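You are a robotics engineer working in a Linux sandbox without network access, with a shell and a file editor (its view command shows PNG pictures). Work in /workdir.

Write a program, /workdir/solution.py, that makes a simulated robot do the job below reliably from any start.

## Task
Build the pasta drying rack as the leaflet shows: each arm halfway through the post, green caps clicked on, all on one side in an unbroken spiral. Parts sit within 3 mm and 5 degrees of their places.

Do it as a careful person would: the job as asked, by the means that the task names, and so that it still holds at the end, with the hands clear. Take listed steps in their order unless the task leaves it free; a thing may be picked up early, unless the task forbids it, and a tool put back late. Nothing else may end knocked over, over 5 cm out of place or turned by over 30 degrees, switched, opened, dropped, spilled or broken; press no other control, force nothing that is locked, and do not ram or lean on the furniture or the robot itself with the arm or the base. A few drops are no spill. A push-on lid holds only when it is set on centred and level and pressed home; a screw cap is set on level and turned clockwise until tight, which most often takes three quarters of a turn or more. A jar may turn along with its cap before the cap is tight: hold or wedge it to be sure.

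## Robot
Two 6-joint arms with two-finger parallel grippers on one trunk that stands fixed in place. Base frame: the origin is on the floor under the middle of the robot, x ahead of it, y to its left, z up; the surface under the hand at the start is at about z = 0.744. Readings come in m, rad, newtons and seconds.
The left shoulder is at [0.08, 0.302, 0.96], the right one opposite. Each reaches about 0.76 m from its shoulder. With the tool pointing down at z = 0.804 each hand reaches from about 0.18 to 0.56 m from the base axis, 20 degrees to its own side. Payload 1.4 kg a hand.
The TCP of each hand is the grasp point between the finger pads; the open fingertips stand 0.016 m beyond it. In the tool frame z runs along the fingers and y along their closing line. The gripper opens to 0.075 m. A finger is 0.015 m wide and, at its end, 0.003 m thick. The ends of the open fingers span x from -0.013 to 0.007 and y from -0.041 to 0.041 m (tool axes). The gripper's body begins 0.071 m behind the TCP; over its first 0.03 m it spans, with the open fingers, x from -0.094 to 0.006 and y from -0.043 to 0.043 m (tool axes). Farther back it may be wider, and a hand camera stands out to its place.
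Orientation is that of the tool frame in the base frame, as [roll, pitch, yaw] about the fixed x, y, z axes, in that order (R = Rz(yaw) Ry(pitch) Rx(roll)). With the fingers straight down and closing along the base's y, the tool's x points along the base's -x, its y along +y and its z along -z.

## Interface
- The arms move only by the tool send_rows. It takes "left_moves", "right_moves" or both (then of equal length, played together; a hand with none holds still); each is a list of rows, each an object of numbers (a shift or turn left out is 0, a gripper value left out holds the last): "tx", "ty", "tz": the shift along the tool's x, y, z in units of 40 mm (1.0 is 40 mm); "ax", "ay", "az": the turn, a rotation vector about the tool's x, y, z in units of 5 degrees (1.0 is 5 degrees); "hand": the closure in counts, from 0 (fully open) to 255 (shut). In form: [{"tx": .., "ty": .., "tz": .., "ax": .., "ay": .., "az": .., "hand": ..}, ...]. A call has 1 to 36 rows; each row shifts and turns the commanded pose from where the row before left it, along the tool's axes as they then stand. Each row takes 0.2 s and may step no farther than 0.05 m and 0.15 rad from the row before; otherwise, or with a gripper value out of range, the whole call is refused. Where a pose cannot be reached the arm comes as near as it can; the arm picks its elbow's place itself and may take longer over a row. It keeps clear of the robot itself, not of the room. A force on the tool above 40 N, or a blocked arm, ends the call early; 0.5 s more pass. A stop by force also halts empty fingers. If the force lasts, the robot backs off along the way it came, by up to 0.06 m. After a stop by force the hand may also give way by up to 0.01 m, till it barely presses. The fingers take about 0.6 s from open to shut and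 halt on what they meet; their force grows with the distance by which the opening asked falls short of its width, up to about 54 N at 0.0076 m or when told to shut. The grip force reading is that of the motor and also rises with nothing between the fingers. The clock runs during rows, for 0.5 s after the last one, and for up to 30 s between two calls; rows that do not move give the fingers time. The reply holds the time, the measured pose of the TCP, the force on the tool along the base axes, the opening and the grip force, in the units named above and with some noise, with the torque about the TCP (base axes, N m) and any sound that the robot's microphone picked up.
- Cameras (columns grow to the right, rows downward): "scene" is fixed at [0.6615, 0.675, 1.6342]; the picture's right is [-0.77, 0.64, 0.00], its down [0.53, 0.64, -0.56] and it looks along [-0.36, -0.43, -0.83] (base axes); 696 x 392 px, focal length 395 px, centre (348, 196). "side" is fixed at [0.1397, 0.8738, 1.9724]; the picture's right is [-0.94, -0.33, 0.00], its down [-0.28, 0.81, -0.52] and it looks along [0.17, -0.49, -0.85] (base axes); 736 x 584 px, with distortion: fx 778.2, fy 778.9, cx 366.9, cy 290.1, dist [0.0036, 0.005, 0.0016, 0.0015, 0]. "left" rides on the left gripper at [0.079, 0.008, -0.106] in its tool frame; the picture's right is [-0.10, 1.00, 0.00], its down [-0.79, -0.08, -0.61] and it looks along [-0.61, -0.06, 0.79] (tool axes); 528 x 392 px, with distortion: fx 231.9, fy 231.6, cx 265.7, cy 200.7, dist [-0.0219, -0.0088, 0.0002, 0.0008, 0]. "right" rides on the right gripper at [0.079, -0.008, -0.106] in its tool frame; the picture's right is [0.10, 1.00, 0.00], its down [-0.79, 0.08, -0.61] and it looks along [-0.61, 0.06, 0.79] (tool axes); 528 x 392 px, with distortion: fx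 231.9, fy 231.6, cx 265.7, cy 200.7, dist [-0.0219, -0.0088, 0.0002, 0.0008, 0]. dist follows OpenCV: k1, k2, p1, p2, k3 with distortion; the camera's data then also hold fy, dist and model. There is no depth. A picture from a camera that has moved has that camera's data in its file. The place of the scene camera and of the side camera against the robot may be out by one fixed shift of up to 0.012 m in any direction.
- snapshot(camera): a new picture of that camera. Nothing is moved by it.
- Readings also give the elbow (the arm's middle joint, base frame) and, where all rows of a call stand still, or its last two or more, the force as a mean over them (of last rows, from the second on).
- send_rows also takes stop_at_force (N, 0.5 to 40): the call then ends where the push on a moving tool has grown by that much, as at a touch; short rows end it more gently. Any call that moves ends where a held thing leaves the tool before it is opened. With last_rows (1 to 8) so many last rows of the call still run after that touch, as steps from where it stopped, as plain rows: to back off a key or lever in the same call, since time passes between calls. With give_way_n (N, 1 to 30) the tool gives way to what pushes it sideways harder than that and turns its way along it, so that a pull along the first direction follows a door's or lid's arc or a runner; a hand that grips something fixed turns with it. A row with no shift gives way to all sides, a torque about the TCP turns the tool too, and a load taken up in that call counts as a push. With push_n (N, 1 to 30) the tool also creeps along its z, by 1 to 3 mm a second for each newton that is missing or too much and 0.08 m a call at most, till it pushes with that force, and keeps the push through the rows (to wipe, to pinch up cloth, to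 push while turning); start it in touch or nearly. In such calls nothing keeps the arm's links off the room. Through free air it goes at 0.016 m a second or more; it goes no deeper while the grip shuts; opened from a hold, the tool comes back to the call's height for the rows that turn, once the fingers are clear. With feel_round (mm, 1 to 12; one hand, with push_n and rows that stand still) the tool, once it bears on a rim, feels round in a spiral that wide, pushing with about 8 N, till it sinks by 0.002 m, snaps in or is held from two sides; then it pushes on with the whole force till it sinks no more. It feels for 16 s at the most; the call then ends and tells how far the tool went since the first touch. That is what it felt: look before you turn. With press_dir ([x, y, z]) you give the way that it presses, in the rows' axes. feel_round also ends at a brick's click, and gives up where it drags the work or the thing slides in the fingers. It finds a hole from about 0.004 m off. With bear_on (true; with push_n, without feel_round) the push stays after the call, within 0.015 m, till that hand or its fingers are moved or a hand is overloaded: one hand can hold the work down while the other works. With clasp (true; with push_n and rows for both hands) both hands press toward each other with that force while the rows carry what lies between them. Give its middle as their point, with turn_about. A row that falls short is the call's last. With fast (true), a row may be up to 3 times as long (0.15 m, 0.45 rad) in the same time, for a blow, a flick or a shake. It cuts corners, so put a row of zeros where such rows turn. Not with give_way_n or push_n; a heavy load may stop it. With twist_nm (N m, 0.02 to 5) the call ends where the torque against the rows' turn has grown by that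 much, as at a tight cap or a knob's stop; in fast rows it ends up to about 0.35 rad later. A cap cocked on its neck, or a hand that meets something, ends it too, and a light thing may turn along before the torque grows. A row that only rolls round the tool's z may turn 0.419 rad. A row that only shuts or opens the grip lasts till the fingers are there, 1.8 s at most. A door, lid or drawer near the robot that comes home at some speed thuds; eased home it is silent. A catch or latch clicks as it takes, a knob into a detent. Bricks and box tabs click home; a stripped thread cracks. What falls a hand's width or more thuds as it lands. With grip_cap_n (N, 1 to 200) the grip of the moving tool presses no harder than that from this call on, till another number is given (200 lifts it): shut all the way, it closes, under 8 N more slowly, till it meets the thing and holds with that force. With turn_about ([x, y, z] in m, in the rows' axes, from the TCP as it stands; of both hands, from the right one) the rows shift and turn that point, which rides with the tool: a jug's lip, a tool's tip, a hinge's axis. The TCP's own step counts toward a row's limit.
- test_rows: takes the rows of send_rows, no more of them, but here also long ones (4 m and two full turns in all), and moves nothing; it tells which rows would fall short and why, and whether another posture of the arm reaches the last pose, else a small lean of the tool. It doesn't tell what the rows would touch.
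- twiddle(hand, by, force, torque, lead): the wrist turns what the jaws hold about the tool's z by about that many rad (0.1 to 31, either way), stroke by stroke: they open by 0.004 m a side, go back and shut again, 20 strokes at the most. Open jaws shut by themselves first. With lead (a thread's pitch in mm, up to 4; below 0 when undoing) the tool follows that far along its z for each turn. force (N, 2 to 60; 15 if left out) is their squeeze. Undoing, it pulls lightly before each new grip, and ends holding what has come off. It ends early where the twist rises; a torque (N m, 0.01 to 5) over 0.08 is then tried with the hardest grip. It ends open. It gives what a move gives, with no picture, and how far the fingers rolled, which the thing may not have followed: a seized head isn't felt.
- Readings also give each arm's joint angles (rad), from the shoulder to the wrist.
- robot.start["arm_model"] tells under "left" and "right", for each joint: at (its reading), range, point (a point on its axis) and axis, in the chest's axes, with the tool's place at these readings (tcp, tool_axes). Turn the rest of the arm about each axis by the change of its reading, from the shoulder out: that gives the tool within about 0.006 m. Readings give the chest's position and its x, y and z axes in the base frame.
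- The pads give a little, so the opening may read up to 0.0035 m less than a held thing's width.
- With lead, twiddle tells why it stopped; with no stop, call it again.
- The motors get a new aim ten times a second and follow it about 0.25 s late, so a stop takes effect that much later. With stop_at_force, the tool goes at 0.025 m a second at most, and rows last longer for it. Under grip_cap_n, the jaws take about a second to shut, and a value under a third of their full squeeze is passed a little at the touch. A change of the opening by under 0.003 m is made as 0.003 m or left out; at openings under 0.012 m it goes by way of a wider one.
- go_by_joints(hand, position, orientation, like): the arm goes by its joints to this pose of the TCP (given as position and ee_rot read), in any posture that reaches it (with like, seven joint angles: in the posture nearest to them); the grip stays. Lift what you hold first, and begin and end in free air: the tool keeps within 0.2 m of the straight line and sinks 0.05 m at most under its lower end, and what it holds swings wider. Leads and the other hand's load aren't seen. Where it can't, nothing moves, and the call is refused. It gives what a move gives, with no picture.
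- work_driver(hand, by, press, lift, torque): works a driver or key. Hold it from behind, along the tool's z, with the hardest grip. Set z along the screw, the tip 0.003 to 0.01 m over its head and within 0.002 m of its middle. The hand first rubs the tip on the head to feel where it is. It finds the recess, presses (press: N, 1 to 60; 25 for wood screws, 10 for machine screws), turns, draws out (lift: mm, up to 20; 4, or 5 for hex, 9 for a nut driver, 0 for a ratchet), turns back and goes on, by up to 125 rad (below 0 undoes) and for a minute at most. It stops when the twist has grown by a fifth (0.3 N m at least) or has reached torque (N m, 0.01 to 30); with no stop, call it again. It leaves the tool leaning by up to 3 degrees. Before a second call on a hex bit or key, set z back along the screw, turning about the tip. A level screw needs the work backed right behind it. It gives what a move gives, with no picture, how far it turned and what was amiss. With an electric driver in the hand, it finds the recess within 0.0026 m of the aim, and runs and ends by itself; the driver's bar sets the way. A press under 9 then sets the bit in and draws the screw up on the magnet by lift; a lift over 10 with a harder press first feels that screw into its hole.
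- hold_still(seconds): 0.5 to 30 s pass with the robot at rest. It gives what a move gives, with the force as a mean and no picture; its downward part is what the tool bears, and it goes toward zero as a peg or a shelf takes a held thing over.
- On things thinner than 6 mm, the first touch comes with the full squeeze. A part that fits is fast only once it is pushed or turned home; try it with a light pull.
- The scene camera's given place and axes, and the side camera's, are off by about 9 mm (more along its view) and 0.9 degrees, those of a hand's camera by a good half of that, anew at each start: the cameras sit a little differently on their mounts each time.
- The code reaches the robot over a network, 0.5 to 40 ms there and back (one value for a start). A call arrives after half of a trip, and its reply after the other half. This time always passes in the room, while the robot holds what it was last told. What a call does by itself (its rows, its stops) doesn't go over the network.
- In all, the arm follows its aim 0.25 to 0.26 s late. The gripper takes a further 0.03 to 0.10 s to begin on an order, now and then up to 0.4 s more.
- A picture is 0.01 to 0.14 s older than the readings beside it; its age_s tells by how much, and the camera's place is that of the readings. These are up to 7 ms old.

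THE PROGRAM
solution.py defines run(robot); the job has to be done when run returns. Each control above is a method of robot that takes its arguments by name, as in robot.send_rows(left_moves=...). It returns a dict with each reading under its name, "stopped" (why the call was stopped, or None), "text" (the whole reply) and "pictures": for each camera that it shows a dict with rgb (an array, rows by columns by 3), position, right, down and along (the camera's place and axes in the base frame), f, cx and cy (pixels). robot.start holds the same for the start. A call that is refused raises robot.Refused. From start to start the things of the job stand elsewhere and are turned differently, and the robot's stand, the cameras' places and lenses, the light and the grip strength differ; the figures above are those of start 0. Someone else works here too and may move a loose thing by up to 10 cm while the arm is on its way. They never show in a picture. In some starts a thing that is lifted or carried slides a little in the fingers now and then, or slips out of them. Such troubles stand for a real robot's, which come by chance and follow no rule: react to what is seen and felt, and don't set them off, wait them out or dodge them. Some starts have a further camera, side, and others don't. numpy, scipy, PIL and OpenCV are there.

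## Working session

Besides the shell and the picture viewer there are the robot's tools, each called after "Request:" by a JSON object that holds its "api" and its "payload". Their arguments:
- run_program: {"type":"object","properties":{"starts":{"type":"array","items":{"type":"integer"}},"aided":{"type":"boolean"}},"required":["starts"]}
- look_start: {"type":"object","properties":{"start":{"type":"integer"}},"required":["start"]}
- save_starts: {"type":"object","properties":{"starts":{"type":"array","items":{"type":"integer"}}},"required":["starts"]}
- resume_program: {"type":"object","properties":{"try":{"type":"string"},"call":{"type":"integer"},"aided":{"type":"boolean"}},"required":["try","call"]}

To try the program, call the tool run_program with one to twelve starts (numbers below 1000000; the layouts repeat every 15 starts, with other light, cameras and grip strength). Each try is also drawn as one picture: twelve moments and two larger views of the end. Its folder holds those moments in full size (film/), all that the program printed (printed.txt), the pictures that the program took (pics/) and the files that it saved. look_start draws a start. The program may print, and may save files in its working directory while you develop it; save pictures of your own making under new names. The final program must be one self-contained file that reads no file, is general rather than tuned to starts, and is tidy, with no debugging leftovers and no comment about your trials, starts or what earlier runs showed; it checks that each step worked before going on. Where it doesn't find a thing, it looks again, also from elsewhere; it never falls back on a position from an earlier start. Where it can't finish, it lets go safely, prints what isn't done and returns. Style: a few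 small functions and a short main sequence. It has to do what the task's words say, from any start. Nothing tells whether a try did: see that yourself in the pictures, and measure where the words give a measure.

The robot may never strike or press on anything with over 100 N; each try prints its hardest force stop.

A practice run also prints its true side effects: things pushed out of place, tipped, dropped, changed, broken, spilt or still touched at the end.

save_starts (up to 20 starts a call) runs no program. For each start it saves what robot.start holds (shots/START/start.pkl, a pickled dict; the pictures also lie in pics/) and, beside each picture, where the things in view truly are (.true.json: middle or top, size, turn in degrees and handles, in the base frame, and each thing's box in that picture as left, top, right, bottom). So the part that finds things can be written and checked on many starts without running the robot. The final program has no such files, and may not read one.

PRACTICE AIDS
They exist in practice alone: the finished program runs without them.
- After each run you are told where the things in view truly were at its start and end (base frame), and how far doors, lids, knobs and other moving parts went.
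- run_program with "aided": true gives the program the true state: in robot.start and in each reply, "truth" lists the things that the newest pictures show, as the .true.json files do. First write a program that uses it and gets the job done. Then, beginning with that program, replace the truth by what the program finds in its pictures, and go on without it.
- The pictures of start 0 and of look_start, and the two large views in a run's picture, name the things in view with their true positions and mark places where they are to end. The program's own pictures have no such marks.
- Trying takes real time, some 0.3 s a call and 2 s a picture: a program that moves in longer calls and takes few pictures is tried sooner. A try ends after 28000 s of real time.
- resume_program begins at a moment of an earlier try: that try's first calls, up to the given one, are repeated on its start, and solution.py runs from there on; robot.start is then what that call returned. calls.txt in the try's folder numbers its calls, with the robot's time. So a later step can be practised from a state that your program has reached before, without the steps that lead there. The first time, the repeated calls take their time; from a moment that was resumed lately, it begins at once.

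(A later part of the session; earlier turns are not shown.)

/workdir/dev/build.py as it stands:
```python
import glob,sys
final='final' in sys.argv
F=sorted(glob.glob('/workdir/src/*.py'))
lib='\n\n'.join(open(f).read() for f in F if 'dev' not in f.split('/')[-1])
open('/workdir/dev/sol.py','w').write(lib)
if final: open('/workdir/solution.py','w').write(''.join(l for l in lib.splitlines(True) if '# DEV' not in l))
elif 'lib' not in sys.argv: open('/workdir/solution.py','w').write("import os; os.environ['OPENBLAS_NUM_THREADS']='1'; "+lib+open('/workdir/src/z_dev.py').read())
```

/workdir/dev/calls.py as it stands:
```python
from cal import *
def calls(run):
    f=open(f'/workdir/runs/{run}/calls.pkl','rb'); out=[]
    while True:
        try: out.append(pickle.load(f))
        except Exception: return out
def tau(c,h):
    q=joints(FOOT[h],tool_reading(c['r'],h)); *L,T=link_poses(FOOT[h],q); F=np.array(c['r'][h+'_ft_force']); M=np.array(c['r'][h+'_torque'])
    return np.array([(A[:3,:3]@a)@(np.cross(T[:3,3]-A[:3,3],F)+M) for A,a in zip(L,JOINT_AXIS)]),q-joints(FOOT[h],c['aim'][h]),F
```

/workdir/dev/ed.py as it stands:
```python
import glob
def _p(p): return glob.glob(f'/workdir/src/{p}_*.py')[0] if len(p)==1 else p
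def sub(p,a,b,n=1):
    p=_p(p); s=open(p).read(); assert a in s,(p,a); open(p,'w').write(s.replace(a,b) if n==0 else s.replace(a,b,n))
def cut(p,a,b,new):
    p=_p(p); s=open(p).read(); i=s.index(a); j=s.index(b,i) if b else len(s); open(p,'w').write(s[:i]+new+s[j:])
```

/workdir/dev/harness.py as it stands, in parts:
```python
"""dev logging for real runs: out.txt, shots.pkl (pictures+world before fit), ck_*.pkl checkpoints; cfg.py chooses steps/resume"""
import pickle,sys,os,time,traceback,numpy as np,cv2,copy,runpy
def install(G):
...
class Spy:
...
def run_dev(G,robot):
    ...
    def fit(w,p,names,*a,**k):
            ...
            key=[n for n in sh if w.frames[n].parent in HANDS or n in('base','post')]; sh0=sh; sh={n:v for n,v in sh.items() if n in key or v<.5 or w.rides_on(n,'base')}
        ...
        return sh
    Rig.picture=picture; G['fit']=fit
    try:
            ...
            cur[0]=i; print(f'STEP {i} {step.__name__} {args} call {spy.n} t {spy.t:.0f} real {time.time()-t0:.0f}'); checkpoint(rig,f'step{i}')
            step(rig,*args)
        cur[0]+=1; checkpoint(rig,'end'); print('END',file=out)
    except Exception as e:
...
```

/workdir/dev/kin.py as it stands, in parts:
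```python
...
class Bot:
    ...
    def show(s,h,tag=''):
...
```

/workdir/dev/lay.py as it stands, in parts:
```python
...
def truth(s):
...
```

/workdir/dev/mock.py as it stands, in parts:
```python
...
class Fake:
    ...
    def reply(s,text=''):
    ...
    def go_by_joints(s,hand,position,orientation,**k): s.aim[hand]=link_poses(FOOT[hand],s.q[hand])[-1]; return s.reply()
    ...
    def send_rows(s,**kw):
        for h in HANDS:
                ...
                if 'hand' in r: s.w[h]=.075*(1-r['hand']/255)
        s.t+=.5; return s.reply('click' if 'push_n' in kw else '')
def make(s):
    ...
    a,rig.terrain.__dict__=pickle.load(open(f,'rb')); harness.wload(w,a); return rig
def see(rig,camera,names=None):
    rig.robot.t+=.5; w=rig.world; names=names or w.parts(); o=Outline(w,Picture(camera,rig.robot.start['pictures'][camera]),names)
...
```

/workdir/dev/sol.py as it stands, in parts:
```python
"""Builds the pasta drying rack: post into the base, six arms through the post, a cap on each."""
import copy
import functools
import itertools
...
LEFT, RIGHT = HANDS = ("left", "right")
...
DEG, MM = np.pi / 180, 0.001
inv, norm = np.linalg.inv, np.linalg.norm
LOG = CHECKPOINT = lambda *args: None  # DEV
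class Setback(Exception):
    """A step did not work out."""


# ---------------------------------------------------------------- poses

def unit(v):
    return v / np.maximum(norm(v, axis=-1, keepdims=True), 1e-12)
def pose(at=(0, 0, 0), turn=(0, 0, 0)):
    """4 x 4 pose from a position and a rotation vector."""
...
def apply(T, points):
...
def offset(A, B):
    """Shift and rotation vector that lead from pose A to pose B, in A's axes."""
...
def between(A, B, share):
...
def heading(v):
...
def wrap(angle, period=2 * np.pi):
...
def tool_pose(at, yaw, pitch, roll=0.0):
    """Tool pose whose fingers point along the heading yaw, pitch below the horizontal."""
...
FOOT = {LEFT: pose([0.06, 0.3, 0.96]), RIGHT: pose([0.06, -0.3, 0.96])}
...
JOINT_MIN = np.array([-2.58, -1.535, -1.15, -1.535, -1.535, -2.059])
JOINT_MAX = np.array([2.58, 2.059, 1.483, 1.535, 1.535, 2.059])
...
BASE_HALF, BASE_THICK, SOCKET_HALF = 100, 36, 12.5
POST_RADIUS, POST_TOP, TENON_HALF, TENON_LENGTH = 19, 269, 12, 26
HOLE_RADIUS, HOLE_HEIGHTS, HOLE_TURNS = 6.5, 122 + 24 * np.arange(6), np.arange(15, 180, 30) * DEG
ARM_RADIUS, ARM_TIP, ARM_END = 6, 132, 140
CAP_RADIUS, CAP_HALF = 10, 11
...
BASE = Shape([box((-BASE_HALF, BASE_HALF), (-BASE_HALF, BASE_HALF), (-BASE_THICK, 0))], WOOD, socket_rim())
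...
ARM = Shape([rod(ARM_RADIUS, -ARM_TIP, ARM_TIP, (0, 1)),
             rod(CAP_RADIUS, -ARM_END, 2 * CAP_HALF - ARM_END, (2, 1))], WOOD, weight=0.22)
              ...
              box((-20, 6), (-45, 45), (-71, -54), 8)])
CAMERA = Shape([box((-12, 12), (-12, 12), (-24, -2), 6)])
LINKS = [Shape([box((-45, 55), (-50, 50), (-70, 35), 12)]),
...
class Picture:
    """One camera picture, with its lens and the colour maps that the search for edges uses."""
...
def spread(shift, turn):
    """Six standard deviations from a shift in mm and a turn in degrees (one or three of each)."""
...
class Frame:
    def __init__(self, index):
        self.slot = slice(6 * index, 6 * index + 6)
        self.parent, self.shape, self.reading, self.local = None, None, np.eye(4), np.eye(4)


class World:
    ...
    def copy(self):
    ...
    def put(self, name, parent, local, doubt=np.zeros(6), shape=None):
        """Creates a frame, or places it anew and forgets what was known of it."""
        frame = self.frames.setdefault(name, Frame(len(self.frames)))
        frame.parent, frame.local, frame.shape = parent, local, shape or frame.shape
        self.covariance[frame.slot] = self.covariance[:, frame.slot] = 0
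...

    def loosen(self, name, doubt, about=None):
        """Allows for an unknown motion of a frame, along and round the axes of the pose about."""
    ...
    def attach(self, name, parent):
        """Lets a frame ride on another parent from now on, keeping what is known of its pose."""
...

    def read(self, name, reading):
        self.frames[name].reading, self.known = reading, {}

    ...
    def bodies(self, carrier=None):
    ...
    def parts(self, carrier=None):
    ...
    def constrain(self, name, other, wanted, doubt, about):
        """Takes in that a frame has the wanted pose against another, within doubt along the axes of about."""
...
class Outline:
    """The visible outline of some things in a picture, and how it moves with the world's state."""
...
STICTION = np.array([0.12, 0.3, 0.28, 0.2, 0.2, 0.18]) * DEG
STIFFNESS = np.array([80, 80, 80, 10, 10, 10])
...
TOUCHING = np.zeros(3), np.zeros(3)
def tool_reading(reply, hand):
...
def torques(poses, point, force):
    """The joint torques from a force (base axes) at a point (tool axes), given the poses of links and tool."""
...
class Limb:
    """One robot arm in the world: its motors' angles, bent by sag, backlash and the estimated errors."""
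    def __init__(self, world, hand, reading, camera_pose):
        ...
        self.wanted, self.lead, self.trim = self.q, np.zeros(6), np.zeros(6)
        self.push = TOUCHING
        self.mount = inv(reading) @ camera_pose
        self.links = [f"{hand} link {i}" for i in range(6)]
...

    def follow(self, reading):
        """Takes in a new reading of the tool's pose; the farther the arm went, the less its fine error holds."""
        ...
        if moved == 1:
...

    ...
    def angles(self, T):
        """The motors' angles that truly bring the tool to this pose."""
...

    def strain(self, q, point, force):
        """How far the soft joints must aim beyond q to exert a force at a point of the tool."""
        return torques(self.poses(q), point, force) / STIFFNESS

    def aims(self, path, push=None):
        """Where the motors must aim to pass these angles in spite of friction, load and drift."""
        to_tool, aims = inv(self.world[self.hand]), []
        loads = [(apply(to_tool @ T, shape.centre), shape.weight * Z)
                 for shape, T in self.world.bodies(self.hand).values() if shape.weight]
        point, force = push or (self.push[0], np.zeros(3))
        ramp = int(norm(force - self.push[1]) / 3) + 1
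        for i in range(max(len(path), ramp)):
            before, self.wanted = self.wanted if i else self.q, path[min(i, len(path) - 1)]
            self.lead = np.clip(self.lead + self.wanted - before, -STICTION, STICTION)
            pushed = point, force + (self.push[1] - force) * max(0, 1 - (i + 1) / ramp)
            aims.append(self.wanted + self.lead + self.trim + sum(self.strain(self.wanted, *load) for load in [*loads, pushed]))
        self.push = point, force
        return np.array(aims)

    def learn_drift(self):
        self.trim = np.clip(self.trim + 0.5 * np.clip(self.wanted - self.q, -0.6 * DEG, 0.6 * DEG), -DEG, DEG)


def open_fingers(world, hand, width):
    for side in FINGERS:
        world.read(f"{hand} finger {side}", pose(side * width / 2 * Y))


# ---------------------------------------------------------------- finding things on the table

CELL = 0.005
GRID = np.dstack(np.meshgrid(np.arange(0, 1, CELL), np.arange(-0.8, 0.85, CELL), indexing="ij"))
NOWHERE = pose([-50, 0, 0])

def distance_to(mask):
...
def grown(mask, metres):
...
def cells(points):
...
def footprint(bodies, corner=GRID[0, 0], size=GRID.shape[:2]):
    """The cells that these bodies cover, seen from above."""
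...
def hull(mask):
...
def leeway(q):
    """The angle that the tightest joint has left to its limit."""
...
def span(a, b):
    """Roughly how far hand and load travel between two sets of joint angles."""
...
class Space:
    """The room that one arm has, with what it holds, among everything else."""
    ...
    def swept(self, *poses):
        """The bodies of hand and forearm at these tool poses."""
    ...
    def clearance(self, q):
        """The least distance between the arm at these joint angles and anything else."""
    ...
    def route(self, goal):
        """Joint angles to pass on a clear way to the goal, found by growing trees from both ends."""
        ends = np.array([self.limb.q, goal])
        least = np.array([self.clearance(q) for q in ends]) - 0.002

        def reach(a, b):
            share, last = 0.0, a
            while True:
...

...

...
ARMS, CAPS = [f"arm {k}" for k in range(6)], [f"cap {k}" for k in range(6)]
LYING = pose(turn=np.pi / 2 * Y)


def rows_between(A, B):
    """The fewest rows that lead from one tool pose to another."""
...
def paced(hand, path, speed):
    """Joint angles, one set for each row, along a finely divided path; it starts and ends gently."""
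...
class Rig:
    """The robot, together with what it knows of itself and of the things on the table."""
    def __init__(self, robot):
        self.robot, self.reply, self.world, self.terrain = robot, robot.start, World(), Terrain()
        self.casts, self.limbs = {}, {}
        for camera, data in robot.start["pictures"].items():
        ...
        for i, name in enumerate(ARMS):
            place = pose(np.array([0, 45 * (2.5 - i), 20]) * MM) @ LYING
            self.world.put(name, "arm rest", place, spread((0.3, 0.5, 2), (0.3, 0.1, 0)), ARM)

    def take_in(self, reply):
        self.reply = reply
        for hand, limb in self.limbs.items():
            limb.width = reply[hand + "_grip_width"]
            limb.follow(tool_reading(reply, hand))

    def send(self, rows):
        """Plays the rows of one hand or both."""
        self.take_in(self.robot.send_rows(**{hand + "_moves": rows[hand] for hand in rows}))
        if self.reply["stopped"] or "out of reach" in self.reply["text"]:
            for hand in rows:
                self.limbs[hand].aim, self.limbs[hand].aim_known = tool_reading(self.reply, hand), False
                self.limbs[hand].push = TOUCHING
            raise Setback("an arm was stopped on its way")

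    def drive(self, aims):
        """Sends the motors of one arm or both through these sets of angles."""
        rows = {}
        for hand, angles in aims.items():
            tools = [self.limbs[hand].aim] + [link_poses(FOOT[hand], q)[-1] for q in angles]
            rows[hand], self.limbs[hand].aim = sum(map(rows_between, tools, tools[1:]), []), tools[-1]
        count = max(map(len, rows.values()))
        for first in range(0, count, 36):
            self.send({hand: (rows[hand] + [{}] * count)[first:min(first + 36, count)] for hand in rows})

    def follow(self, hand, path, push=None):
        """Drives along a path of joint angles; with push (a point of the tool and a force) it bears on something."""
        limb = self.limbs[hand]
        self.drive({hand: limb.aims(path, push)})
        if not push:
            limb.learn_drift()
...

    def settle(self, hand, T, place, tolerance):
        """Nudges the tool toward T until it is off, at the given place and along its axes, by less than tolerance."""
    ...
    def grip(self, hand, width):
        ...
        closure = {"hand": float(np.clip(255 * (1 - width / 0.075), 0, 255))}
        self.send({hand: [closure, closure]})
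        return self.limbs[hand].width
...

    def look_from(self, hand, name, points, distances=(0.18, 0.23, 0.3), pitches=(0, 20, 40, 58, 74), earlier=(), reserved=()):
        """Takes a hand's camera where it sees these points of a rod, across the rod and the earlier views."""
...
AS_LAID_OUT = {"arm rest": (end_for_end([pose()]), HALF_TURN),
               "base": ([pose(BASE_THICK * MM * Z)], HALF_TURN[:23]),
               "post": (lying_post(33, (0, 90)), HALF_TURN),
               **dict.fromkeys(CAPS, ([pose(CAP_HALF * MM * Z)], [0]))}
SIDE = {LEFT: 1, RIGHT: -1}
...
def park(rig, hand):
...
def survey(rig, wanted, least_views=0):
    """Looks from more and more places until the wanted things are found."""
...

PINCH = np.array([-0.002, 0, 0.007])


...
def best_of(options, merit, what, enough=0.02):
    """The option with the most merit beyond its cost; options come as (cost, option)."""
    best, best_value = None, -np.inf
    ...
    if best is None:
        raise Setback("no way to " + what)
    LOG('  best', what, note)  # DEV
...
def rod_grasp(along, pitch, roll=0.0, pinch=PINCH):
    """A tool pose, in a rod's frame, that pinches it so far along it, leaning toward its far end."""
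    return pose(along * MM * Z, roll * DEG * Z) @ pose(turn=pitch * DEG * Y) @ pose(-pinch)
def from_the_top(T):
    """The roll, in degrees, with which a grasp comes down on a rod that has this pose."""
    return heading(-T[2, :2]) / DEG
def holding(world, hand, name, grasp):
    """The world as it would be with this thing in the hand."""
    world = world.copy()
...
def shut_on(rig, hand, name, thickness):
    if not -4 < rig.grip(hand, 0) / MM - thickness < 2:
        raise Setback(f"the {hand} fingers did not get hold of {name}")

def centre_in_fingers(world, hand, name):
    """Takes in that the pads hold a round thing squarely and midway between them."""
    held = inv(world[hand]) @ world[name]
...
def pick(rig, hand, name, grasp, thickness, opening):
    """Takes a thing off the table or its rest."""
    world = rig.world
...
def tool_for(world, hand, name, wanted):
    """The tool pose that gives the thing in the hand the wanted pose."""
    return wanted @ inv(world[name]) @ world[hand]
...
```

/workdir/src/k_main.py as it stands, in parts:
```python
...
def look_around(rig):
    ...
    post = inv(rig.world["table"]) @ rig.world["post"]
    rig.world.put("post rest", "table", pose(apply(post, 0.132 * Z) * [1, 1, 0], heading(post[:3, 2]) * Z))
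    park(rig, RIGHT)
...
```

```bash
cd /workdir/dev && cat > t15.py <<'E'
from lay import *
for s in [0,30,1,31,2,32,3,18,4,19,5,35,80,6,21,81,7,8,9,10,25,40,11,12,13,28,118,14,29]:
    th=truth(s); g=lambda n:[t for t in th if t['name'].endswith(n)]
    f=lambda t:f"({t[0]['centre'][0]:.2f},{t[0]['centre'][1]:5.2f}|{t[0]['yaw']:4.0f})" if t else '   -   '
    c=np.array([t['centre'] for t in g('cap')]); r=np.hypot(c[:,0]-.06,c[:,1]-.3); i=np.argsort(-r)
    print(f"{s:3d} B{f(g('base'))} P{f(g('post'))} D{f(g('dowel rest'))} L{f(g('leaflet'))}",' '.join(f'{r[j]:.3f}({c[j,0]:.2f},{c[j,1]:.2f})' for j in i if r[j]>.66),'min %.2f'%r.min())
E
python3 t15.py
```

```text
  0 B(0.41, 0.18| -17) P(0.41, 0.34| -95) D(0.41,-0.17| -76) L   -     min 0.36
 30 B(0.40, 0.03| -17) P(0.40, 0.19| -95) D(0.39,-0.32| -76) L   -     min 0.27
  1 B(0.48,-0.05|-155) P(0.41, 0.14| -87) D(0.51,-0.37|-105) L   -     min 0.33
 31 B(0.58, 0.01|-155) P(0.50, 0.20| -87) D   -    L   -    0.666(0.72,0.39) min 0.37
  2 B(0.57, 0.04|   1) P(0.53, 0.25| -86) D   -    L   -     min 0.40
 32 B(0.47,-0.01|   1) P(0.43, 0.20| -86) D   -    L   -     min 0.31
  3 B(0.48, 0.00| -67) P(0.40, 0.23|-104) D(0.41,-0.33| -94) L   -     min 0.28
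 18 B(0.59, 0.04| -67) P(0.50, 0.27|-104) D   -    L   -    0.757(0.82,0.34) min 0.36
  4 B(0.56, 0.08|  93) P(0.50, 0.24| -89) D   -    L   -    0.710(0.77,0.36) min 0.34
 19 B(0.51, 0.08|  93) P(0.45, 0.25| -89) D(0.44,-0.19| -86) L   -     min 0.29
  5 B(0.56, 0.00|  15) P(0.45, 0.23| -93) D   -    L   -    0.714(0.77,0.21) 0.667(0.73,0.28) min 0.40
 35 B(0.52, 0.05|  15) P(0.40, 0.28| -93) D(0.49,-0.30| -96) L   -     min 0.36
 80 B(0.62,-0.05|  15) P(0.50, 0.18| -93) D   -    L   -    0.772(0.82,0.16) 0.720(0.78,0.23) 0.678(0.74,0.33) min 0.45
  6 B(0.47, 0.08|-172) P(0.42, 0.24| -84) D(0.47,-0.27| -71) L   -     min 0.27
 21 B(0.57, 0.04|-172) P(0.53, 0.20| -84) D   -    L   -    0.679(0.70,0.08) min 0.35
 81 B(0.61, 0.10|-172) P(0.57, 0.26| -84) D   -    L   -    0.708(0.75,0.14) 0.688(0.75,0.32) min 0.42
  7 B(0.60,-0.09|  82) P(0.53, 0.15| -88) D   -    L   -     min 0.37
  8 B(0.57, 0.05|  99) P(0.40, 0.24| -96) D(0.48,-0.28| -98) L   -     min 0.37
  9 B(0.58,-0.01|  99) P(0.45, 0.20| -83) D   -    L   -     min 0.38
 10 B(0.49,-0.02| -91) P(0.47, 0.27| -76) D(0.41,-0.31| -77) L   -     min 0.30
 25 B(0.59,-0.08| -91) P(0.56, 0.21| -76) D   -    L   -    0.694(0.75,0.22) min 0.41
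 40 B(0.54,-0.02| -91) P(0.52, 0.26| -76) D(0.47,-0.31| -77) L   -     min 0.34
 11 B(0.55,-0.08| -95) P(0.45, 0.13|-104) D(0.43,-0.41| -89) L   -     min 0.41
 12 B(0.62,-0.09|-112) P(0.57, 0.13|-108) D(0.56,-0.39|-102) L   -     min 0.35
 13 B(0.46, 0.23|  54) P(0.45, 0.41| -84) D   -    L   -     min 0.38
 28 B(0.47, 0.04|   9) P(0.60, 0.18|-129) D(0.29,-0.22|-119) L   -    0.728(0.76,0.10) 0.712(0.76,0.17) 0.667(0.63,-0.04) min 0.55
118 B(0.43,-0.03|  54) P(0.42, 0.16| -84) D(0.48,-0.34| -74) L   -     min 0.20
 14 B(0.56, 0.01| -94) P(0.50, 0.20| -76) D(0.50,-0.36|-113) L   -     min 0.39
 29 B(0.51, 0.01| -94) P(0.45, 0.21| -76) D(0.45,-0.35|-113) L   -     min 0.35
```

```bash
cd /workdir/dev && cat > t16.py <<'E'
from calls import *
np.set_printoptions(precision=2,suppress=True,linewidth=200)
for run in ['019_start1','016_start1','016_start3','016_start7','018_start3']:
    try: C=calls(run)
    except Exception as e: print(run,e); continue
    R=[]
    for c in C:
        for h in HANDS:
            t,e,F=tau(c,h); r=(e-t/STIFFNESS)/DEG; R.append(r)
            if abs(r).max()>1.6: print('  ',run,c['n'],h,r,F)
    print(run,np.percentile(np.abs(R),95,axis=0))
E
python3 t16.py | awk 'NR<45' ; grep -h "!!\|STOP" ../runs/01*/out.txt | cut -c1-330 | head
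```

```text
   019_start1 48 right [-0.06 -0.1  -0.06 -1.87 -0.72 -0.21] [-1.5 -0.8  0.1]
   019_start1 49 right [ 0.14 -0.28 -0.7  -2.95  0.24  0.16] [-2.3 -0.5  0. ]
   019_start1 54 right [ 0.29  0.01 -0.22 -1.65  0.43  0.59] [-1.4 -0.8  1.4]
   019_start1 55 right [ 0.06  0.24 -0.05 -1.86 -1.   -0.16] [-1.   0.3 -1.3]
   019_start1 56 right [ 0.42 -0.4  -0.28 -2.44  1.39 -0.23] [ 1.8 -0.8 -2.3]
   019_start1 60 left [ 0.02 -0.41  0.02 -2.49  0.41  0.25] [-1.1  1.6 -0.9]
   019_start1 60 right [ 0.18 -0.14 -0.89 -4.    1.4  -0.34] [-0.6 -0.7 -3.1]
   019_start1 66 right [ 0.16 -0.37 -0.73 -2.99  1.08 -0.43] [ 0.7 -0.6 -3. ]
   019_start1 69 right [-0.2   0.04 -0.25 -3.09 -0.38  0.04] [ 0.5  0.9 -2.5]
   019_start1 72 right [ 0.26  0.07 -0.19 -0.86  2.08 -0.66] [ 2.6 -1.  -1.4]
   019_start1 76 right [-0.48  1.19  0.76  3.2  -0.43  0.78] [1.3 1.  2.5]
   019_start1 78 right [0.55 0.9  0.49 2.75 1.51 0.4 ] [ 1.6 -1.6  1.9]
   019_start1 85 right [-0.23 -0.69 -0.95 -5.49 -0.6  -0.8 ] [ 0.7  1.3 -4.1]
   019_start1 87 left [ 0.27 -0.46 -0.24 -3.09 -0.12  0.64] [-1.6 -1.1 -3.4]
   019_start1 87 right [-0.12 -0.05 -0.48 -2.97 -0.2  -0.26] [ 0.3  0.6 -1.8]
   019_start1 88 right [-0.16 -0.02 -0.35 -2.68 -0.22 -0.32] [ 0.8  0.9 -1.7]
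   019_start1 89 left [ 0.27  0.1   0.23  1.73  0.43 -0.23] [ 0.6 -0.3  1.7]
   019_start1 89 right [-0.05  0.08 -0.18 -2.03  0.2  -0.08] [ 1.2  0.6 -1.4]
   019_start1 91 left [-0.08 -0.51 -1.26 -5.85 -0.03 -0.36] [-5.2  0.2  1.6]
   019_start1 93 left [-0.09 -1.1  -1.17 -6.18  0.24 -0.1 ] [-4.8 -0.1  0.4]
   019_start1 94 left [-0.29 -0.33 -0.22 -2.15 -0.06 -0.15] [-2.1  0.2  1.2]
   019_start1 94 right [-0.19  0.06 -0.27 -2.15 -0.29 -0.01] [ 0.8  1.  -1.6]
   019_start1 96 left [ 0.17  0.76 -0.31  1.84  2.67  0.84] [-3.2  1.2  2. ]
   019_start1 98 right [ 0.04 -0.5   1.26  2.    0.56  0.46] [ 2.  -0.6  0.5]
   019_start1 102 right [-0.27  0.02  0.16  2.7   0.17  0.36] [1.4 0.3 1. ]
   019_start1 105 left [-0.33  0.08  0.34  0.98  1.95  0.51] [-2.   2.3  1.2]
   019_start1 107 left [0.24 0.63 0.43 1.6  2.75 0.68] [-2.5  0.9  2.5]
   019_start1 109 right [-0.18 -0.07 -0.24 -1.65 -0.15 -0.37] [-1.5 -0.7  1. ]
   019_start1 110 left [-0.68 -0.58  0.06 -2.7  -3.5  -1.39] [ 3.9 -0.9 -3.7]
   019_start1 110 right [-0.37 -0.09 -0.33 -2.04 -0.36 -0.19] [-2.1 -0.3  0.8]
   019_start1 112 right [ 0.2  -0.07  0.43  2.72  0.87  0.7 ] [ 2.7 -4.3  1. ]
   019_start1 116 right [ 0.14 -0.45 -0.15 -1.71  0.24  0.22] [  0.3 -10.2   0.8]
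   019_start1 118 right [-0.41 -0.33 -0.14 -2.44 -1.86 -0.11] [  0.3 -12.3   1. ]
   019_start1 120 right [-0.46 -0.12  0.9   1.82 -2.21  0.68] [  4.4 -14.5   2. ]
   019_start1 122 right [-0.58 -0.62 -0.9  -3.85 -1.56 -0.8 ] [  0.9 -19.8  -1.1]
   019_start1 124 left [ 0.35  0.25 -0.13  0.46  1.68  0.22] [-3.5 19.  -0.9]
   019_start1 124 right [-0.49 -0.33 -0.33 -1.85 -3.31  0.01] [  3.6 -24.2   0. ]
   019_start1 126 right [-0.85 -0.75 -1.23 -7.7  -0.76 -2.04] [-6.3  1.  -0.1]
   019_start1 127 right [ 0.23 -0.32 -0.46 -2.96  0.59 -1.06] [-2.4 -1.2  1.2]
   019_start1 128 left [-0.42  0.21 -0.08 -2.39 -2.03 -1.01] [ 1.8  0.  -2.1]
   019_start1 128 right [ 0.25 -0.34 -0.14 -1.77  0.75 -0.71] [-1.4 -1.   1.3]
   019_start1 130 right [-0.42 -0.24 -0.58 -3.86 -0.86 -0.3 ] [-2.3  1.4 -2.5]
   019_start1 132 left [-0.09  0.37 -0.08 -2.06 -0.88 -0.85] [ 1.2 -1.  -1.4]
   019_start1 132 right [ 0.09  0.58 -0.45  2.42 -0.   -0.07] [ 1.5 -0.2  0.7]
    #62 t96 send l n3 push_n feel_round press_dir [471.7 -15.9 922.1] F [-1.9, 1.2, 9.9] w 0.0372 !! ['the left tool went since the first touch: [0.0005, 0.0007, -0.0002]']
    #59 t87 send l n3 push_n feel_round press_dir [524.8  51.6 946. ] F [-2.7, -0.4, 8.0] w 0.0368 !! ['the left tool went since the first touch: [0.0085, 0.004, 0.0003]']
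    #57 t86 send l n2 [469.9  16.9 914.8] F [0.2, -0.7, -0.8] w 0.0683 !! ["left hand out of reach, approached as far as the arm can: row 1 (row 1: the arm can't take that pose from this posture; short by 0.0 m and 0.052 rad)"]
    #73 t94 send l n19 [489.5  39.7 926.3] F [-2.6, 0.6, 0.1] w 0.0675 !! ['left hand out of reach, approached as far as the arm can: row 2 (row 2: joint 5 at its end (1 is at the shoulder); short by 0.006 m and 0.105 rad)']
    #122 t157 send l n3 [433.6  86.4 961.7] F [-0.9, 13.5, -2.3] w 0.0187 !! ['heard: snap']
```

```bash
cd /workdir && cp -r src tmp/src_019 && python3 - <<'E'
import sys; sys.path.insert(0,'dev')
from ed import *
# ---- world: seats and play
sub('c',"""        self.parent, self.shape, self.reading, self.local = None, None, np.eye(4), np.eye(4)
""","""        self.parent = self.shape = self.seat = None
        self.reading = self.local = np.eye(4)
""")
sub('c',"frame.parent, frame.local, frame.shape = parent, local, shape or frame.shape","frame.parent, frame.local, frame.shape, frame.seat = parent, local, shape or frame.shape, None")
sub('c',"""    def read(self, name, reading):""",'''    def seat(self, name, parent, local, play):
        """Takes in that a part has come to rest on another, within some play of this pose."""
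        self.attach(name, parent)
        self.frames[name].seat = parent, local, play
        self.constrain(name, parent, self[parent] @ local, 1.5 * play, self[parent] @ local)

    def unsettle(self, names, amount):
        """Allows for these things, and what they rest on, having moved by about so many mm."""
        for name in sorted({carrier for name in names for carrier in self.carriers(name)}):
            parent, seat = self.frames[name].parent, self.frames[name].seat
            if parent in HANDS:
                self.loosen(name, amount * spread((1, 0.1, 1), (0.1, 0.8, 0.1)), about=self[parent] @ pose(PINCH))
            elif seat:
                self.loosen(name, np.minimum(amount * spread(1, 0.4), seat[2]))
                self.seat(name, *seat)
            else:
                self.loosen(name, amount * spread((1, 1, 0), 0.4 * Z), about=pose(self[name][:3, 3]))

    def carriers(self, name):
        """A thing and those that it rests on, down to the table or a hand."""
        return [] if name in (*HANDS, "table") else [name] + self.carriers(self.frames[name].parent)

    def on(self, parent):
        return [name for name in self.parts() if self.frames[name].parent == parent]

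    def read(self, name, reading):''')
sub('b',"CAMERA = Shape","PINCH = np.array([-0.002, 0, 0.007])\nCAMERA = Shape")
cut('d',"    def strain(","    def learn_drift",'''    def strain(self, q, point, force):
        """How far the soft joints must aim beyond q to bear the load and exert a force at a point (tool axes)."""
        poses, to_tool = self.poses(q), inv(self.world[self.hand])
        loads = [(apply(to_tool @ T, shape.centre), shape.weight * Z)
                 for shape, T in self.world.bodies(self.hand).values() if shape.weight]
        return sum(torques(poses, *load) for load in [*loads, (point, poses[-1][:3, :3] @ force)]) / STIFFNESS

    def aims(self, path, push=None):
        """Where the motors must aim to pass these angles in spite of friction, load and drift.

        A push is a point and a force, which then ride with the tool."""
        to_tool, aims = inv(self.world[self.hand]), []
        point, force = push or TOUCHING
        point, force = apply(to_tool, point) if force.any() else self.push[0], to_tool[:3, :3] @ force
        ramp = int(norm(force - self.push[1]) / 3) + 1
        for i in range(max(len(path), ramp)):
            before, self.wanted = self.wanted if i else self.q, path[min(i, len(path) - 1)]
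            self.lead = np.clip(self.lead + self.wanted - before, -STICTION, STICTION)
            pushed = force + (self.push[1] - force) * max(0, 1 - (i + 1) / ramp)
            aims.append(self.wanted + self.lead + self.trim + self.strain(self.wanted, point, pushed))
        self.push = point, force
        return np.clip(aims, JOINT_MIN - 0.02, JOINT_MAX + 0.02)

    def line(self, poses):
        """Joint angles along straight lines from where the tool is through these poses."""
        poses = [self.world[self.hand], *poses]
        path = np.array([self.angles(between(A, B, share))
                         for A, B in zip(poses, poses[1:]) for share in np.linspace(0, 1, 12)])
        if min(map(leeway, path)) < -0.05:
            raise Setback(f"the {self.hand} arm cannot reach that far")
        return path + self.q - path[0]

''')
sub('d',"self.push = TOUCHING\n","self.push, self.refuge, self.shut = TOUCHING, reading, False\n")
sub('a','''    """A step did not work out."""
''','''    """A step did not work out."""


class NoWay(Setback):
    """As things stand, the hands cannot do a step."""
''')
sub('f',"""        least = np.array([self.clearance(q) for q in ends]) - 0.002
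""","""        least = np.array([self.clearance(q) for q in ends]) - 0.002
        if least[1] < -0.002:
            raise NoWay(f"the {self.limb.hand} arm has no room where it is to go")
""")
# ---- rig
cut('g',"            place = pose(np.array([0, 45","    def drive",'''            place = pose(np.array([0, 45 * (2.5 - i), 20]) * MM) @ LYING
            self.world.put(name, "arm rest", place, PLAY_ON_REST, ARM)
            self.world.seat(name, "arm rest", place, PLAY_ON_REST)

    def held(self, hand):
        return next(iter(self.world.on(hand)), None)

    def take_in(self, reply):
        self.reply = reply
        for hand, limb in self.limbs.items():
            limb.width = reply[hand + "_grip_width"]
            limb.follow(tool_reading(reply, hand))

    def reset_aim(self, hand):
        """Rows count from the motors' last aim; where that is in doubt, it is set to where the arm is."""
        limb = self.limbs[hand]
        limb.aim, limb.aim_known, limb.push = tool_reading(self.reply, hand), True, TOUCHING
        with contextlib.suppress(self.robot.Refused):
            self.take_in(self.robot.go_by_joints(hand=hand, position=list(self.reply[hand + "_position"]),
                                                 orientation=list(self.reply[hand + "_ee_rot"])))

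    def send(self, rows):
        """Plays the rows of one hand or both."""
        self.take_in(self.robot.send_rows(**{hand + "_moves": rows[hand] for hand in rows}))
        for hand in rows:
            self.limbs[hand].aim_known &= not self.reply["stopped"] and "out of reach" not in self.reply["text"]
        for hand, limb in self.limbs.items():
            if self.held(hand) and limb.width < EMPTY:
                raise Setback(f"{self.held(hand)} slipped out of the {hand} hand")
        if self.reply["stopped"]:
            raise Setback("an arm was stopped on its way")

''')
sub('g',"LYING = pose(turn=np.pi / 2 * Y)\n","LYING = pose(turn=np.pi / 2 * Y)\nPLAY_ON_REST = spread((0.3, 0.5, 2.5), (0.3, 0.1, 0.1))\nEMPTY = 0.006\n")
sub('a',"import copy\n","import contextlib\nimport copy\n")
cut('g',"    def follow(","    def settle",'''    def follow(self, paths, pushes):
        """Drives along paths of joint angles; a hand with a push bears on something."""
        for hand in paths:
            if not self.limbs[hand].aim_known:
                self.reset_aim(hand)
        self.drive({hand: self.limbs[hand].aims(path, pushes.get(hand)) for hand, path in paths.items()})
        for hand in paths:
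            limb = self.limbs[hand]
            if span(limb.q, limb.wanted) > (0.07 if pushes.get(hand) else 0.025):
                limb.aim_known = False
                raise Setback(f"the {hand} arm did not get where it was sent")
            if not pushes.get(hand):
                limb.learn_drift()

    def space(self, hand, **options):
        return Space(self.limbs[hand], self.terrain, **options)

    def travel(self, hand, T):
        """Brings the tool to a pose by a way that keeps clear of everything."""
        limb = self.limbs[hand]
        route, limb.refuge = self.space(hand).route(limb.angles(T)), None
        limb.aim_known &= span(limb.q, limb.wanted) < 0.01
        if span(route[0], route[-1]) > 0.008:
            rows = [paced(hand, np.linspace(a, b, 20), 0.21) for a, b in zip(route, route[1:])]
            self.follow({hand: np.vstack(rows)}, {})
        limb.refuge = T

    def glide(self, hand, *poses, speed=0.08, push=None):
        """Moves the tool through these poses on straight lines."""
        self.follow({hand: paced(hand, self.limbs[hand].line(poses), speed)}, {hand: push})

''')
sub('d',"TOUCHING, reading, False","TOUCHING, None, False")
sub('g',"""        self.send({hand: [closure, closure]})""","""        self.limbs[hand].shut = width == 0
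        self.send({hand: [closure, closure]})""")
cut('g',"    def see(","    def look_from",'''    def check(self, camera, names, moved=1.0):
        """Fits all parts to a new picture. The named ones, which may have moved by so many mm, must show."""
        world, picture, sought = self.world, self.picture(camera), self.world.parts()
        for amount in (moved, moved + 4, moved + 12):
            world.unsettle(names, amount)
            shares = fit(world, picture, sought)
            names = [name for name in names if shares.get(name, 0) < 0.5]
            if not names:
                return
            sought = sorted({part for name in names for part in world.parts(world.carriers(name)[-1])})
        raise Setback(" and ".join(names) + " did not show where expected")

''')
sub('g',"self.casts, self.limbs = {}, {}","self.casts, self.limbs, self.threaded, self.spot = {}, {}, {}, None")
E
cat > src/i_handling.py <<'E'
# ---------------------------------------------------------------- taking and letting go

OPENING, POST_OPENING = 0.044, 0.068
OTHER = {LEFT: RIGHT, RIGHT: LEFT}


def backed(T, distance=0.05):
    return T @ pose(-distance * Z)


def raised(T, height=0.05):
    return pose(height * Z) @ T


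def best_of(options, merit, what, enough=0.02):
    """The option with the most merit beyond its cost; options come as (cost, option)."""
    best, best_value = None, -np.inf
    for cost, option in sorted(options, key=lambda pair: pair[0]):
        if enough - cost <= best_value:
            break
        value = min(merit(option), enough)
        if value > 0.003 and value - cost > best_value:
            best, best_value = option, value - cost
            note = round(value / MM), round(cost / MM)  # DEV
    if best is None:
        raise NoWay("no way to " + what)
    LOG('  best', what, note)  # DEV
    return best


def rod_grasp(along, pitch, roll, pinch=PINCH / 2):
    """A tool pose, in a rod's frame, that pinches it so far along it, leaning toward its far end."""
    return pose(along * MM * Z, roll * DEG * Z) @ pose(turn=pitch * DEG * Y) @ pose(-pinch)


def from_the_top(T):
    """The roll, in degrees, with which a grasp comes down on a rod that has this pose."""
    return heading(-T[2, :2]) / DEG


def holding(world, hand, name, grasp):
    """The world as it would be with this thing in the hand."""
    world = world.copy()
    world.put(name, hand, inv(grasp))
    return world


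def tool_for(world, hand, name, wanted):
    """The tool pose that gives the thing in the hand the wanted pose."""
    return wanted @ inv(world[name]) @ world[hand]


def later_space(rig, hand, world, width=OPENING):
    """The room for the open hand, leaving aside its load and the other arm, which will make way."""
    return rig.space(hand, world=world, width=width, without=[*world.parts(hand), *world.bodies(OTHER[hand] + " foot")])


def picking_merit(space, T):
    return space.merit(raised(T, 0.008), backed(T), raised(T))


def take_hold(rig, hand, name, grasp):
    """Shuts the fingers on a thing, looking on the way whether it is still in its place."""
    world = rig.world
    rig.grip(hand, POST_OPENING if name == "post" else OPENING)
    for moved in (2, 1):
        rig.travel(hand, backed(world[name] @ grasp))
        rig.check(hand, [name], moved)
        if norm(offset(world[hand], backed(world[name] @ grasp))[:3]) < 0.012:
            break
    rig.glide(hand, backed(world[name] @ grasp, 0.025), speed=0.05)
    rig.check(hand, [name], 0.5)
    rig.glide(hand, world[name] @ grasp, speed=0.05)
    rig.settle(hand, world[name] @ grasp, world[name] @ grasp, (2, 1, 1.5))
    if not EMPTY < rig.grip(hand, 0) < (2 * (POST_RADIUS if name == "post" else CAP_RADIUS) + 2) * MM:
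        raise Setback(f"the {hand} fingers did not get hold of {name}")


def centre_in_fingers(world, hand, name):
    """Takes in that the pads hold a round thing squarely and midway between them."""
    world.attach(name, hand)
    world.loosen(name, spread((0.7, 2, 0.7), (2, 1, 2)), about=world[hand] @ pose(PINCH))
    held = inv(world[hand]) @ world[name]
    axis = held[:3, 2]
    pinched = held[:3, 3] + axis * ((PINCH - held[:3, 3]) @ axis)
    squared = pose(pinched * [1, 0, 1], np.cross(axis, unit(axis * [1, 0, 1]))) @ pose(-pinched)
    world.constrain(name, hand, world[hand] @ squared @ held, spread((99, 0.3, 99), (0.3, 99, 99)),
                    world[hand] @ pose(pinched, np.arctan2(axis[0], axis[2]) * Y))


def pick(rig, hand, name, grasp):
    """Takes a thing off the table or its rest."""
    take_hold(rig, hand, name, grasp)
    rig.world.frames[name].seat = None
    centre_in_fingers(rig.world, hand, name)
    withdraw(rig, hand, raised(rig.world[hand]))


def withdraw(rig, hand, T):
    rig.limbs[hand].refuge = T
    rig.glide(hand, T)


def let_go(rig, hand):
    """Eases any push, opens the fingers and draws them back."""
    world, limb, name = rig.world, rig.limbs[hand], rig.held(hand)
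    if limb.push[1].any() or not limb.aim_known:
        rig.glide(hand, world[hand], push=TOUCHING)
    if name:
        seat = world.frames[name].seat
        world.attach(name, seat[0] if seat else "table")
        world.unsettle([name], 1.5)
    rig.grip(hand, POST_OPENING if limb.width > 0.03 else OPENING)
    withdraw(rig, hand, backed(world[hand]))


def feel_in(rig, hand, camera, target, entry, tip, depth, force):
    """Dabs the held thing at an opening until it goes in; there its frame tip meets the target's frame entry."""
    world, name = rig.world, rig.held(hand)
    for attempt in range(12):
        aside = 0.7 * np.sqrt(max(attempt - 2, 0)) * np.array([np.cos(2.4 * attempt), np.sin(2.4 * attempt), 0])

        def tool(deep, twist=0):
            place = pose((aside + deep * Z) * MM, twist * DEG * Z)
            return tool_for(world, hand, name, world[target] @ entry @ place @ inv(tip))

        rig.glide(hand, tool(-5))
        rig.check(camera, [name, target], 1.5 if attempt else 0.5)
        rig.settle(hand, tool(-3), world[target] @ entry, (0.8, 0.8, 2))
        before = offset(world[target] @ entry, world[name] @ tip)  # DEV
        rig.glide(hand, tool(3), push=TOUCHING)
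        touch = offset(world[target] @ entry, world[name] @ tip)  # DEV
        push = (world[name] @ tip)[:3, 3], force * (world[target] @ entry)[:3, 2]
        rig.glide(hand, tool(3, 3), tool((3 + depth) / 2, -3), tool(depth), push=push)
        blind = offset(world[target] @ entry, world[name] @ tip)  # DEV
        rig.check(camera, [name, target], 3)
        reached = offset(world[target] @ entry, world[name] @ tip)
        LOG('   dab', before[:3] / MM, touch[:3] / MM, blind[:3] / MM, reached / spread(1, 1))  # DEV
        if reached[2] > 3.5 * MM and norm(reached[:2]) < 6 * MM:
            return
    raise Setback(f"{name} and {target} did not go together")


def put_down(rig, hand, stance, near):
    """Sets the held thing down on a bare part of the table, near a point and out of the rack's way."""
    world, name = rig.world, rig.held(hand)
    space = rig.space(hand, width=max(OPENING, rig.limbs[hand].width + 0.03), without=[name])
    busy = grown(footprint(world.bodies("table").values()) | ~rig.terrain.bare, 0.03) | racks_ground(rig)
    spots = GRID[::5, ::5][~busy[::5, ::5]]

    def merit(place):
        return (not busy[cells(apply(place, world.frames[name].shape.points))].any()
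                and picking_merit(space, tool_for(world, hand, name, place)))

    options = []
    for spot, turn in itertools.product(spots[np.argsort(norm(spots - near, axis=1))[:200]], range(0, 360, 20)):
        place = world["table"] @ pose([*spot, 0], turn * DEG * Z) @ stance
        twist = np.abs(rig.limbs[hand].angles(tool_for(world, hand, name, place))[4:]).sum()
        options.append((0.03 * norm(spot - near) + 0.002 * twist, place))
    place = best_of(options, merit, "put down " + name, 0.007)
    rig.travel(hand, tool_for(world, hand, name, raised(place)))
    rig.check(hand, [name], 3)
    rig.glide(hand, tool_for(world, hand, name, raised(place, 0.008)))
    rig.glide(hand, tool_for(world, hand, name, raised(place, -0.003)), speed=0.02, push=TOUCHING)
    rests = inv(world["table"]) @ place
    rests[:2, 3] = world[name][:2, 3]
    world.put(name, "table", rests)
    let_go(rig, hand)
    rig.check(hand, [name], 4)
E
git -C /workdir status >/dev/null 2>&1 || (cd /workdir && git init -q . && printf 'runs\nshots\ntmp\npics\nstart0\n__pycache__\n' > .gitignore)
rm src/j_steps.py src/k_main.py
cat > src/j_post.py <<'E'
# ---------------------------------------------------------------- the post

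POST_PINCH = np.array([-0.004, 0, -0.001])
TENON_TIP = pose(-TENON_LENGTH * MM * Z, np.pi * X)
PLAY_IN_SOCKET = spread((0.4, 0.4, 0.5), (0.8, 0.8, 2))
RACK_RADIUS = np.sqrt(2) * BASE_HALF * MM
HANDY_SPOT, HANDY_HEADING = np.array([0.48, 0.01]), 77 * DEG


def hole(k):
    """The pose that arm k is to have in the post's frame."""
    return pose(HOLE_HEIGHTS[k] * MM * Z, HOLE_TURNS[k] * Z) @ LYING


def hole_heading(post, k):
    return heading((post @ hole(k))[:3, 2])


def over_socket(quarter, gap=-TENON_LENGTH):
    return pose((TENON_LENGTH + gap) * MM * Z, quarter * np.pi / 2 * Z)


def seating_poses(world, quarter):
    over, home = (tool_for(world, LEFT, "post", world["base"] @ over_socket(quarter, gap)) for gap in (25, -TENON_LENGTH))
    return over, home, backed(home)


def take_post(rig):
    world, space = rig.world, rig.space(LEFT, width=POST_OPENING)

    def merit(grasp):
        later = holding(world, LEFT, "post", grasp)
        room = later_space(rig, LEFT, later, POST_OPENING)
        return min(picking_merit(space, world["post"] @ grasp),
                   max(room.merit(*seating_poses(later, quarter)) for quarter in range(4)))

    top = from_the_top(world["post"])
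    grasps = [((abs(along - 140) + abs(pitch - 95)) * 1e-4, rod_grasp(along, pitch, top, POST_PINCH))
              for along in (130, 145, 160) for pitch in range(55, 106, 5)]
    world.loosen("post", spread(0, 3 * Z))
    pick(rig, LEFT, "post", best_of(grasps, merit, "take the post", 0.014))


def seat_post(rig):
    world, room = rig.world, later_space(rig, LEFT, rig.world, POST_OPENING)
    quarters = [(0.005 * abs(wrap(hole_heading(world["base"] @ over_socket(quarter), 1) - HANDY_HEADING, np.pi)), quarter)
                for quarter in range(4)]
    quarter = best_of(quarters, lambda quarter: room.merit(*seating_poses(world, quarter)), "seat the post", 0.03)
    over, *way = seating_poses(world, quarter)
    rig.travel(LEFT, over)
    rig.check(LEFT, ["post"], 4)
    eyes, way = [], rig.space(LEFT).swept(*way)
    for gap in (10, 6):
        eyes = [rig.look_from(RIGHT, "post", [TENON_TIP[:3, 3]], pitches=(22, 35, 50), earlier=eyes, reserved=way)]
        rig.check(RIGHT, ["base", "post"], 0.3)
        rig.glide(LEFT, tool_for(world, LEFT, "post", world["base"] @ over_socket(quarter, gap)))
    feel_in(rig, LEFT, RIGHT, "base", over_socket(quarter, 0) @ TENON_TIP, TENON_TIP, depth=3, force=2.5)
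    for force in (0, 10, 0):
        rig.glide(LEFT, seating_poses(world, quarter)[1], speed=0.04, push=(apply(world[LEFT], POST_PINCH), -force * Z))
    quarter += 2 * (abs(wrap(hole_heading(world["post"], 1) - HANDY_HEADING)) > np.pi / 2)
    world.put("post", "base", over_socket(quarter), PLAY_IN_SOCKET)
    world.seat("post", "base", over_socket(quarter), PLAY_IN_SOCKET)
    let_go(rig, LEFT)
    world.loosen("post", spread(4 * Z, 0))
    fit(world, rig.picture(RIGHT), ["base", "post"])
    LOG('post miss', offset(over_socket(quarter), world.frames["post"].local) / spread(1, 1))  # DEV


def mount_post(rig):
    if "post" in rig.world.on("table"):
        take_post(rig)
    if rig.held(LEFT) == "post":
        seat_post(rig)
    park(rig, RIGHT)


def work_spot(rig):
    """The nearest place between the arms where the rack has room to turn."""
    world = rig.world
    others = [body for name, body in world.bodies("table").items() if name not in CAPS + ["post"] + world.parts("base")]
    room = distance_to(footprint(others) | (rig.terrain.height > 0.03)) - RACK_RADIUS
    cost = np.maximum(norm(GRID - HANDY_SPOT, axis=2), 0.04) + 0.3 * norm(GRID - world["base"][:2, 3], axis=2)
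    cost += 8 * np.maximum(0.012 - room, 0) + 8 * np.maximum(0.115 - rig.terrain.inland, 0)
    LOG('spot', GRID.reshape(-1, 2)[cost.argmin()] / MM, round(room.flat[cost.argmin()] / MM), round(rig.terrain.inland.flat[cost.argmin()] / MM))  # DEV
    return GRID.reshape(-1, 2)[cost.argmin()]


def racks_ground(rig):
    """The cells that the base slides over, and those that the finished rack screens from the left arm."""
    way = hull(footprint([(BASE, pose([*share * (rig.spot - rig.world["base"][:2, 3]), 0]) @ rig.world["base"])
                          for share in (0, 1)]))
    rays, rack = GRID - FOOT[LEFT][:2, 3], rig.spot - FOOT[LEFT][:2, 3]
    nearest = unit(rays) * np.clip(unit(rays) @ rack, 0, norm(rays, axis=2))[..., None]
    return grown(way, 0.025) | (norm(nearest - rack, axis=2) < 0.19)


def hold_post(rig, *shifts):
    """Grips the standing post low down, in a way that allows for these shifts."""
    world, space = rig.world, rig.space(LEFT, width=POST_OPENING)
    free = rig.space(LEFT, width=POST_OPENING, without=world.parts("base"))

    def merit(grasp):
        T = world["post"] @ grasp
        later = [free.merit(pose(shift) @ T, pose(shift) @ backed(T)) for shift in shifts]
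        return min([space.merit(T, backed(T, 0.025), backed(T)), *later])

    facing = heading(apply(inv(world["post"]), FOOT[LEFT][:3, 3])) / DEG + 180
    grasps = [(along * 1e-4 + abs(aside) * 4e-5, rod_grasp(along, 90 + pitch, facing + aside, POST_PINCH))
              for along, pitch in ((45, 35), (60, 28), (80, 20), (100, 12)) for aside in range(-60, 61, 15)]
    take_hold(rig, LEFT, "post", best_of(grasps, merit, "hold the post", 0.014))


def slide_rack(rig):
    """Slides the rack by its post to where both hands can work on it."""
    world = rig.world
    if norm(rig.spot - world["base"][:2, 3]) < 0.012:
        return
    hold_post(rig, np.r_[rig.spot - world["base"][:2, 3], 0])
    for _ in range(4):
        way, pinch = np.r_[rig.spot - world["base"][:2, 3], 0], apply(world[LEFT], POST_PINCH)
        LOG('slide', way / MM)  # DEV
        if norm(way) < 0.008:
            break
        rig.glide(LEFT, pose(way) @ world[LEFT], speed=0.06, push=(pinch, 8 * unit(way)))
        rig.glide(LEFT, world[LEFT], push=TOUCHING)
        move_rack(world, apply(world[LEFT], POST_PINCH) - pinch, 0)
        rig.check(LEFT, ["post", "base"], 5)
    let_go(rig, LEFT)
    rig.check(LEFT, ["post", "base"], 2)


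def move_rack(world, shift, turn):
    """Takes in that the rack has slid and turned on the table."""
    frame = world.frames["base"]
    frame.local, world.known = pose(shift * (X + Y)) @ frame.local @ pose(turn=turn * Z), {}
    return world
E
cat > src/k_arms.py <<'E'
# ---------------------------------------------------------------- holding arms, turning the rack

HEAD, TAIL = -1, 1
CAP_SEAT = ARM_END - CAP_HALF
TURNING_FORCE = 4.0


def end_grasps(world, arm, end):
    """Grasps of one end of an arm, with their costs."""
    flip = pose(turn=np.pi * X * (end == TAIL))
    along = CAP_SEAT if end == HEAD or world.on(arm) else ARM_TIP - 12
    top = from_the_top(world[arm] @ flip)
    return [((abs(roll) + abs(pitch - 55)) * 4e-5, flip @ rod_grasp(-along, pitch, top + roll))
            for pitch in range(25, 116, 15) for roll in range(-105, 106, 15)]


def holding_merit(space, T):
    return space.merit(T, backed(T))


def hold_end(rig, hand, arm, end):
    world, space = rig.world, rig.space(hand, width=OPENING)
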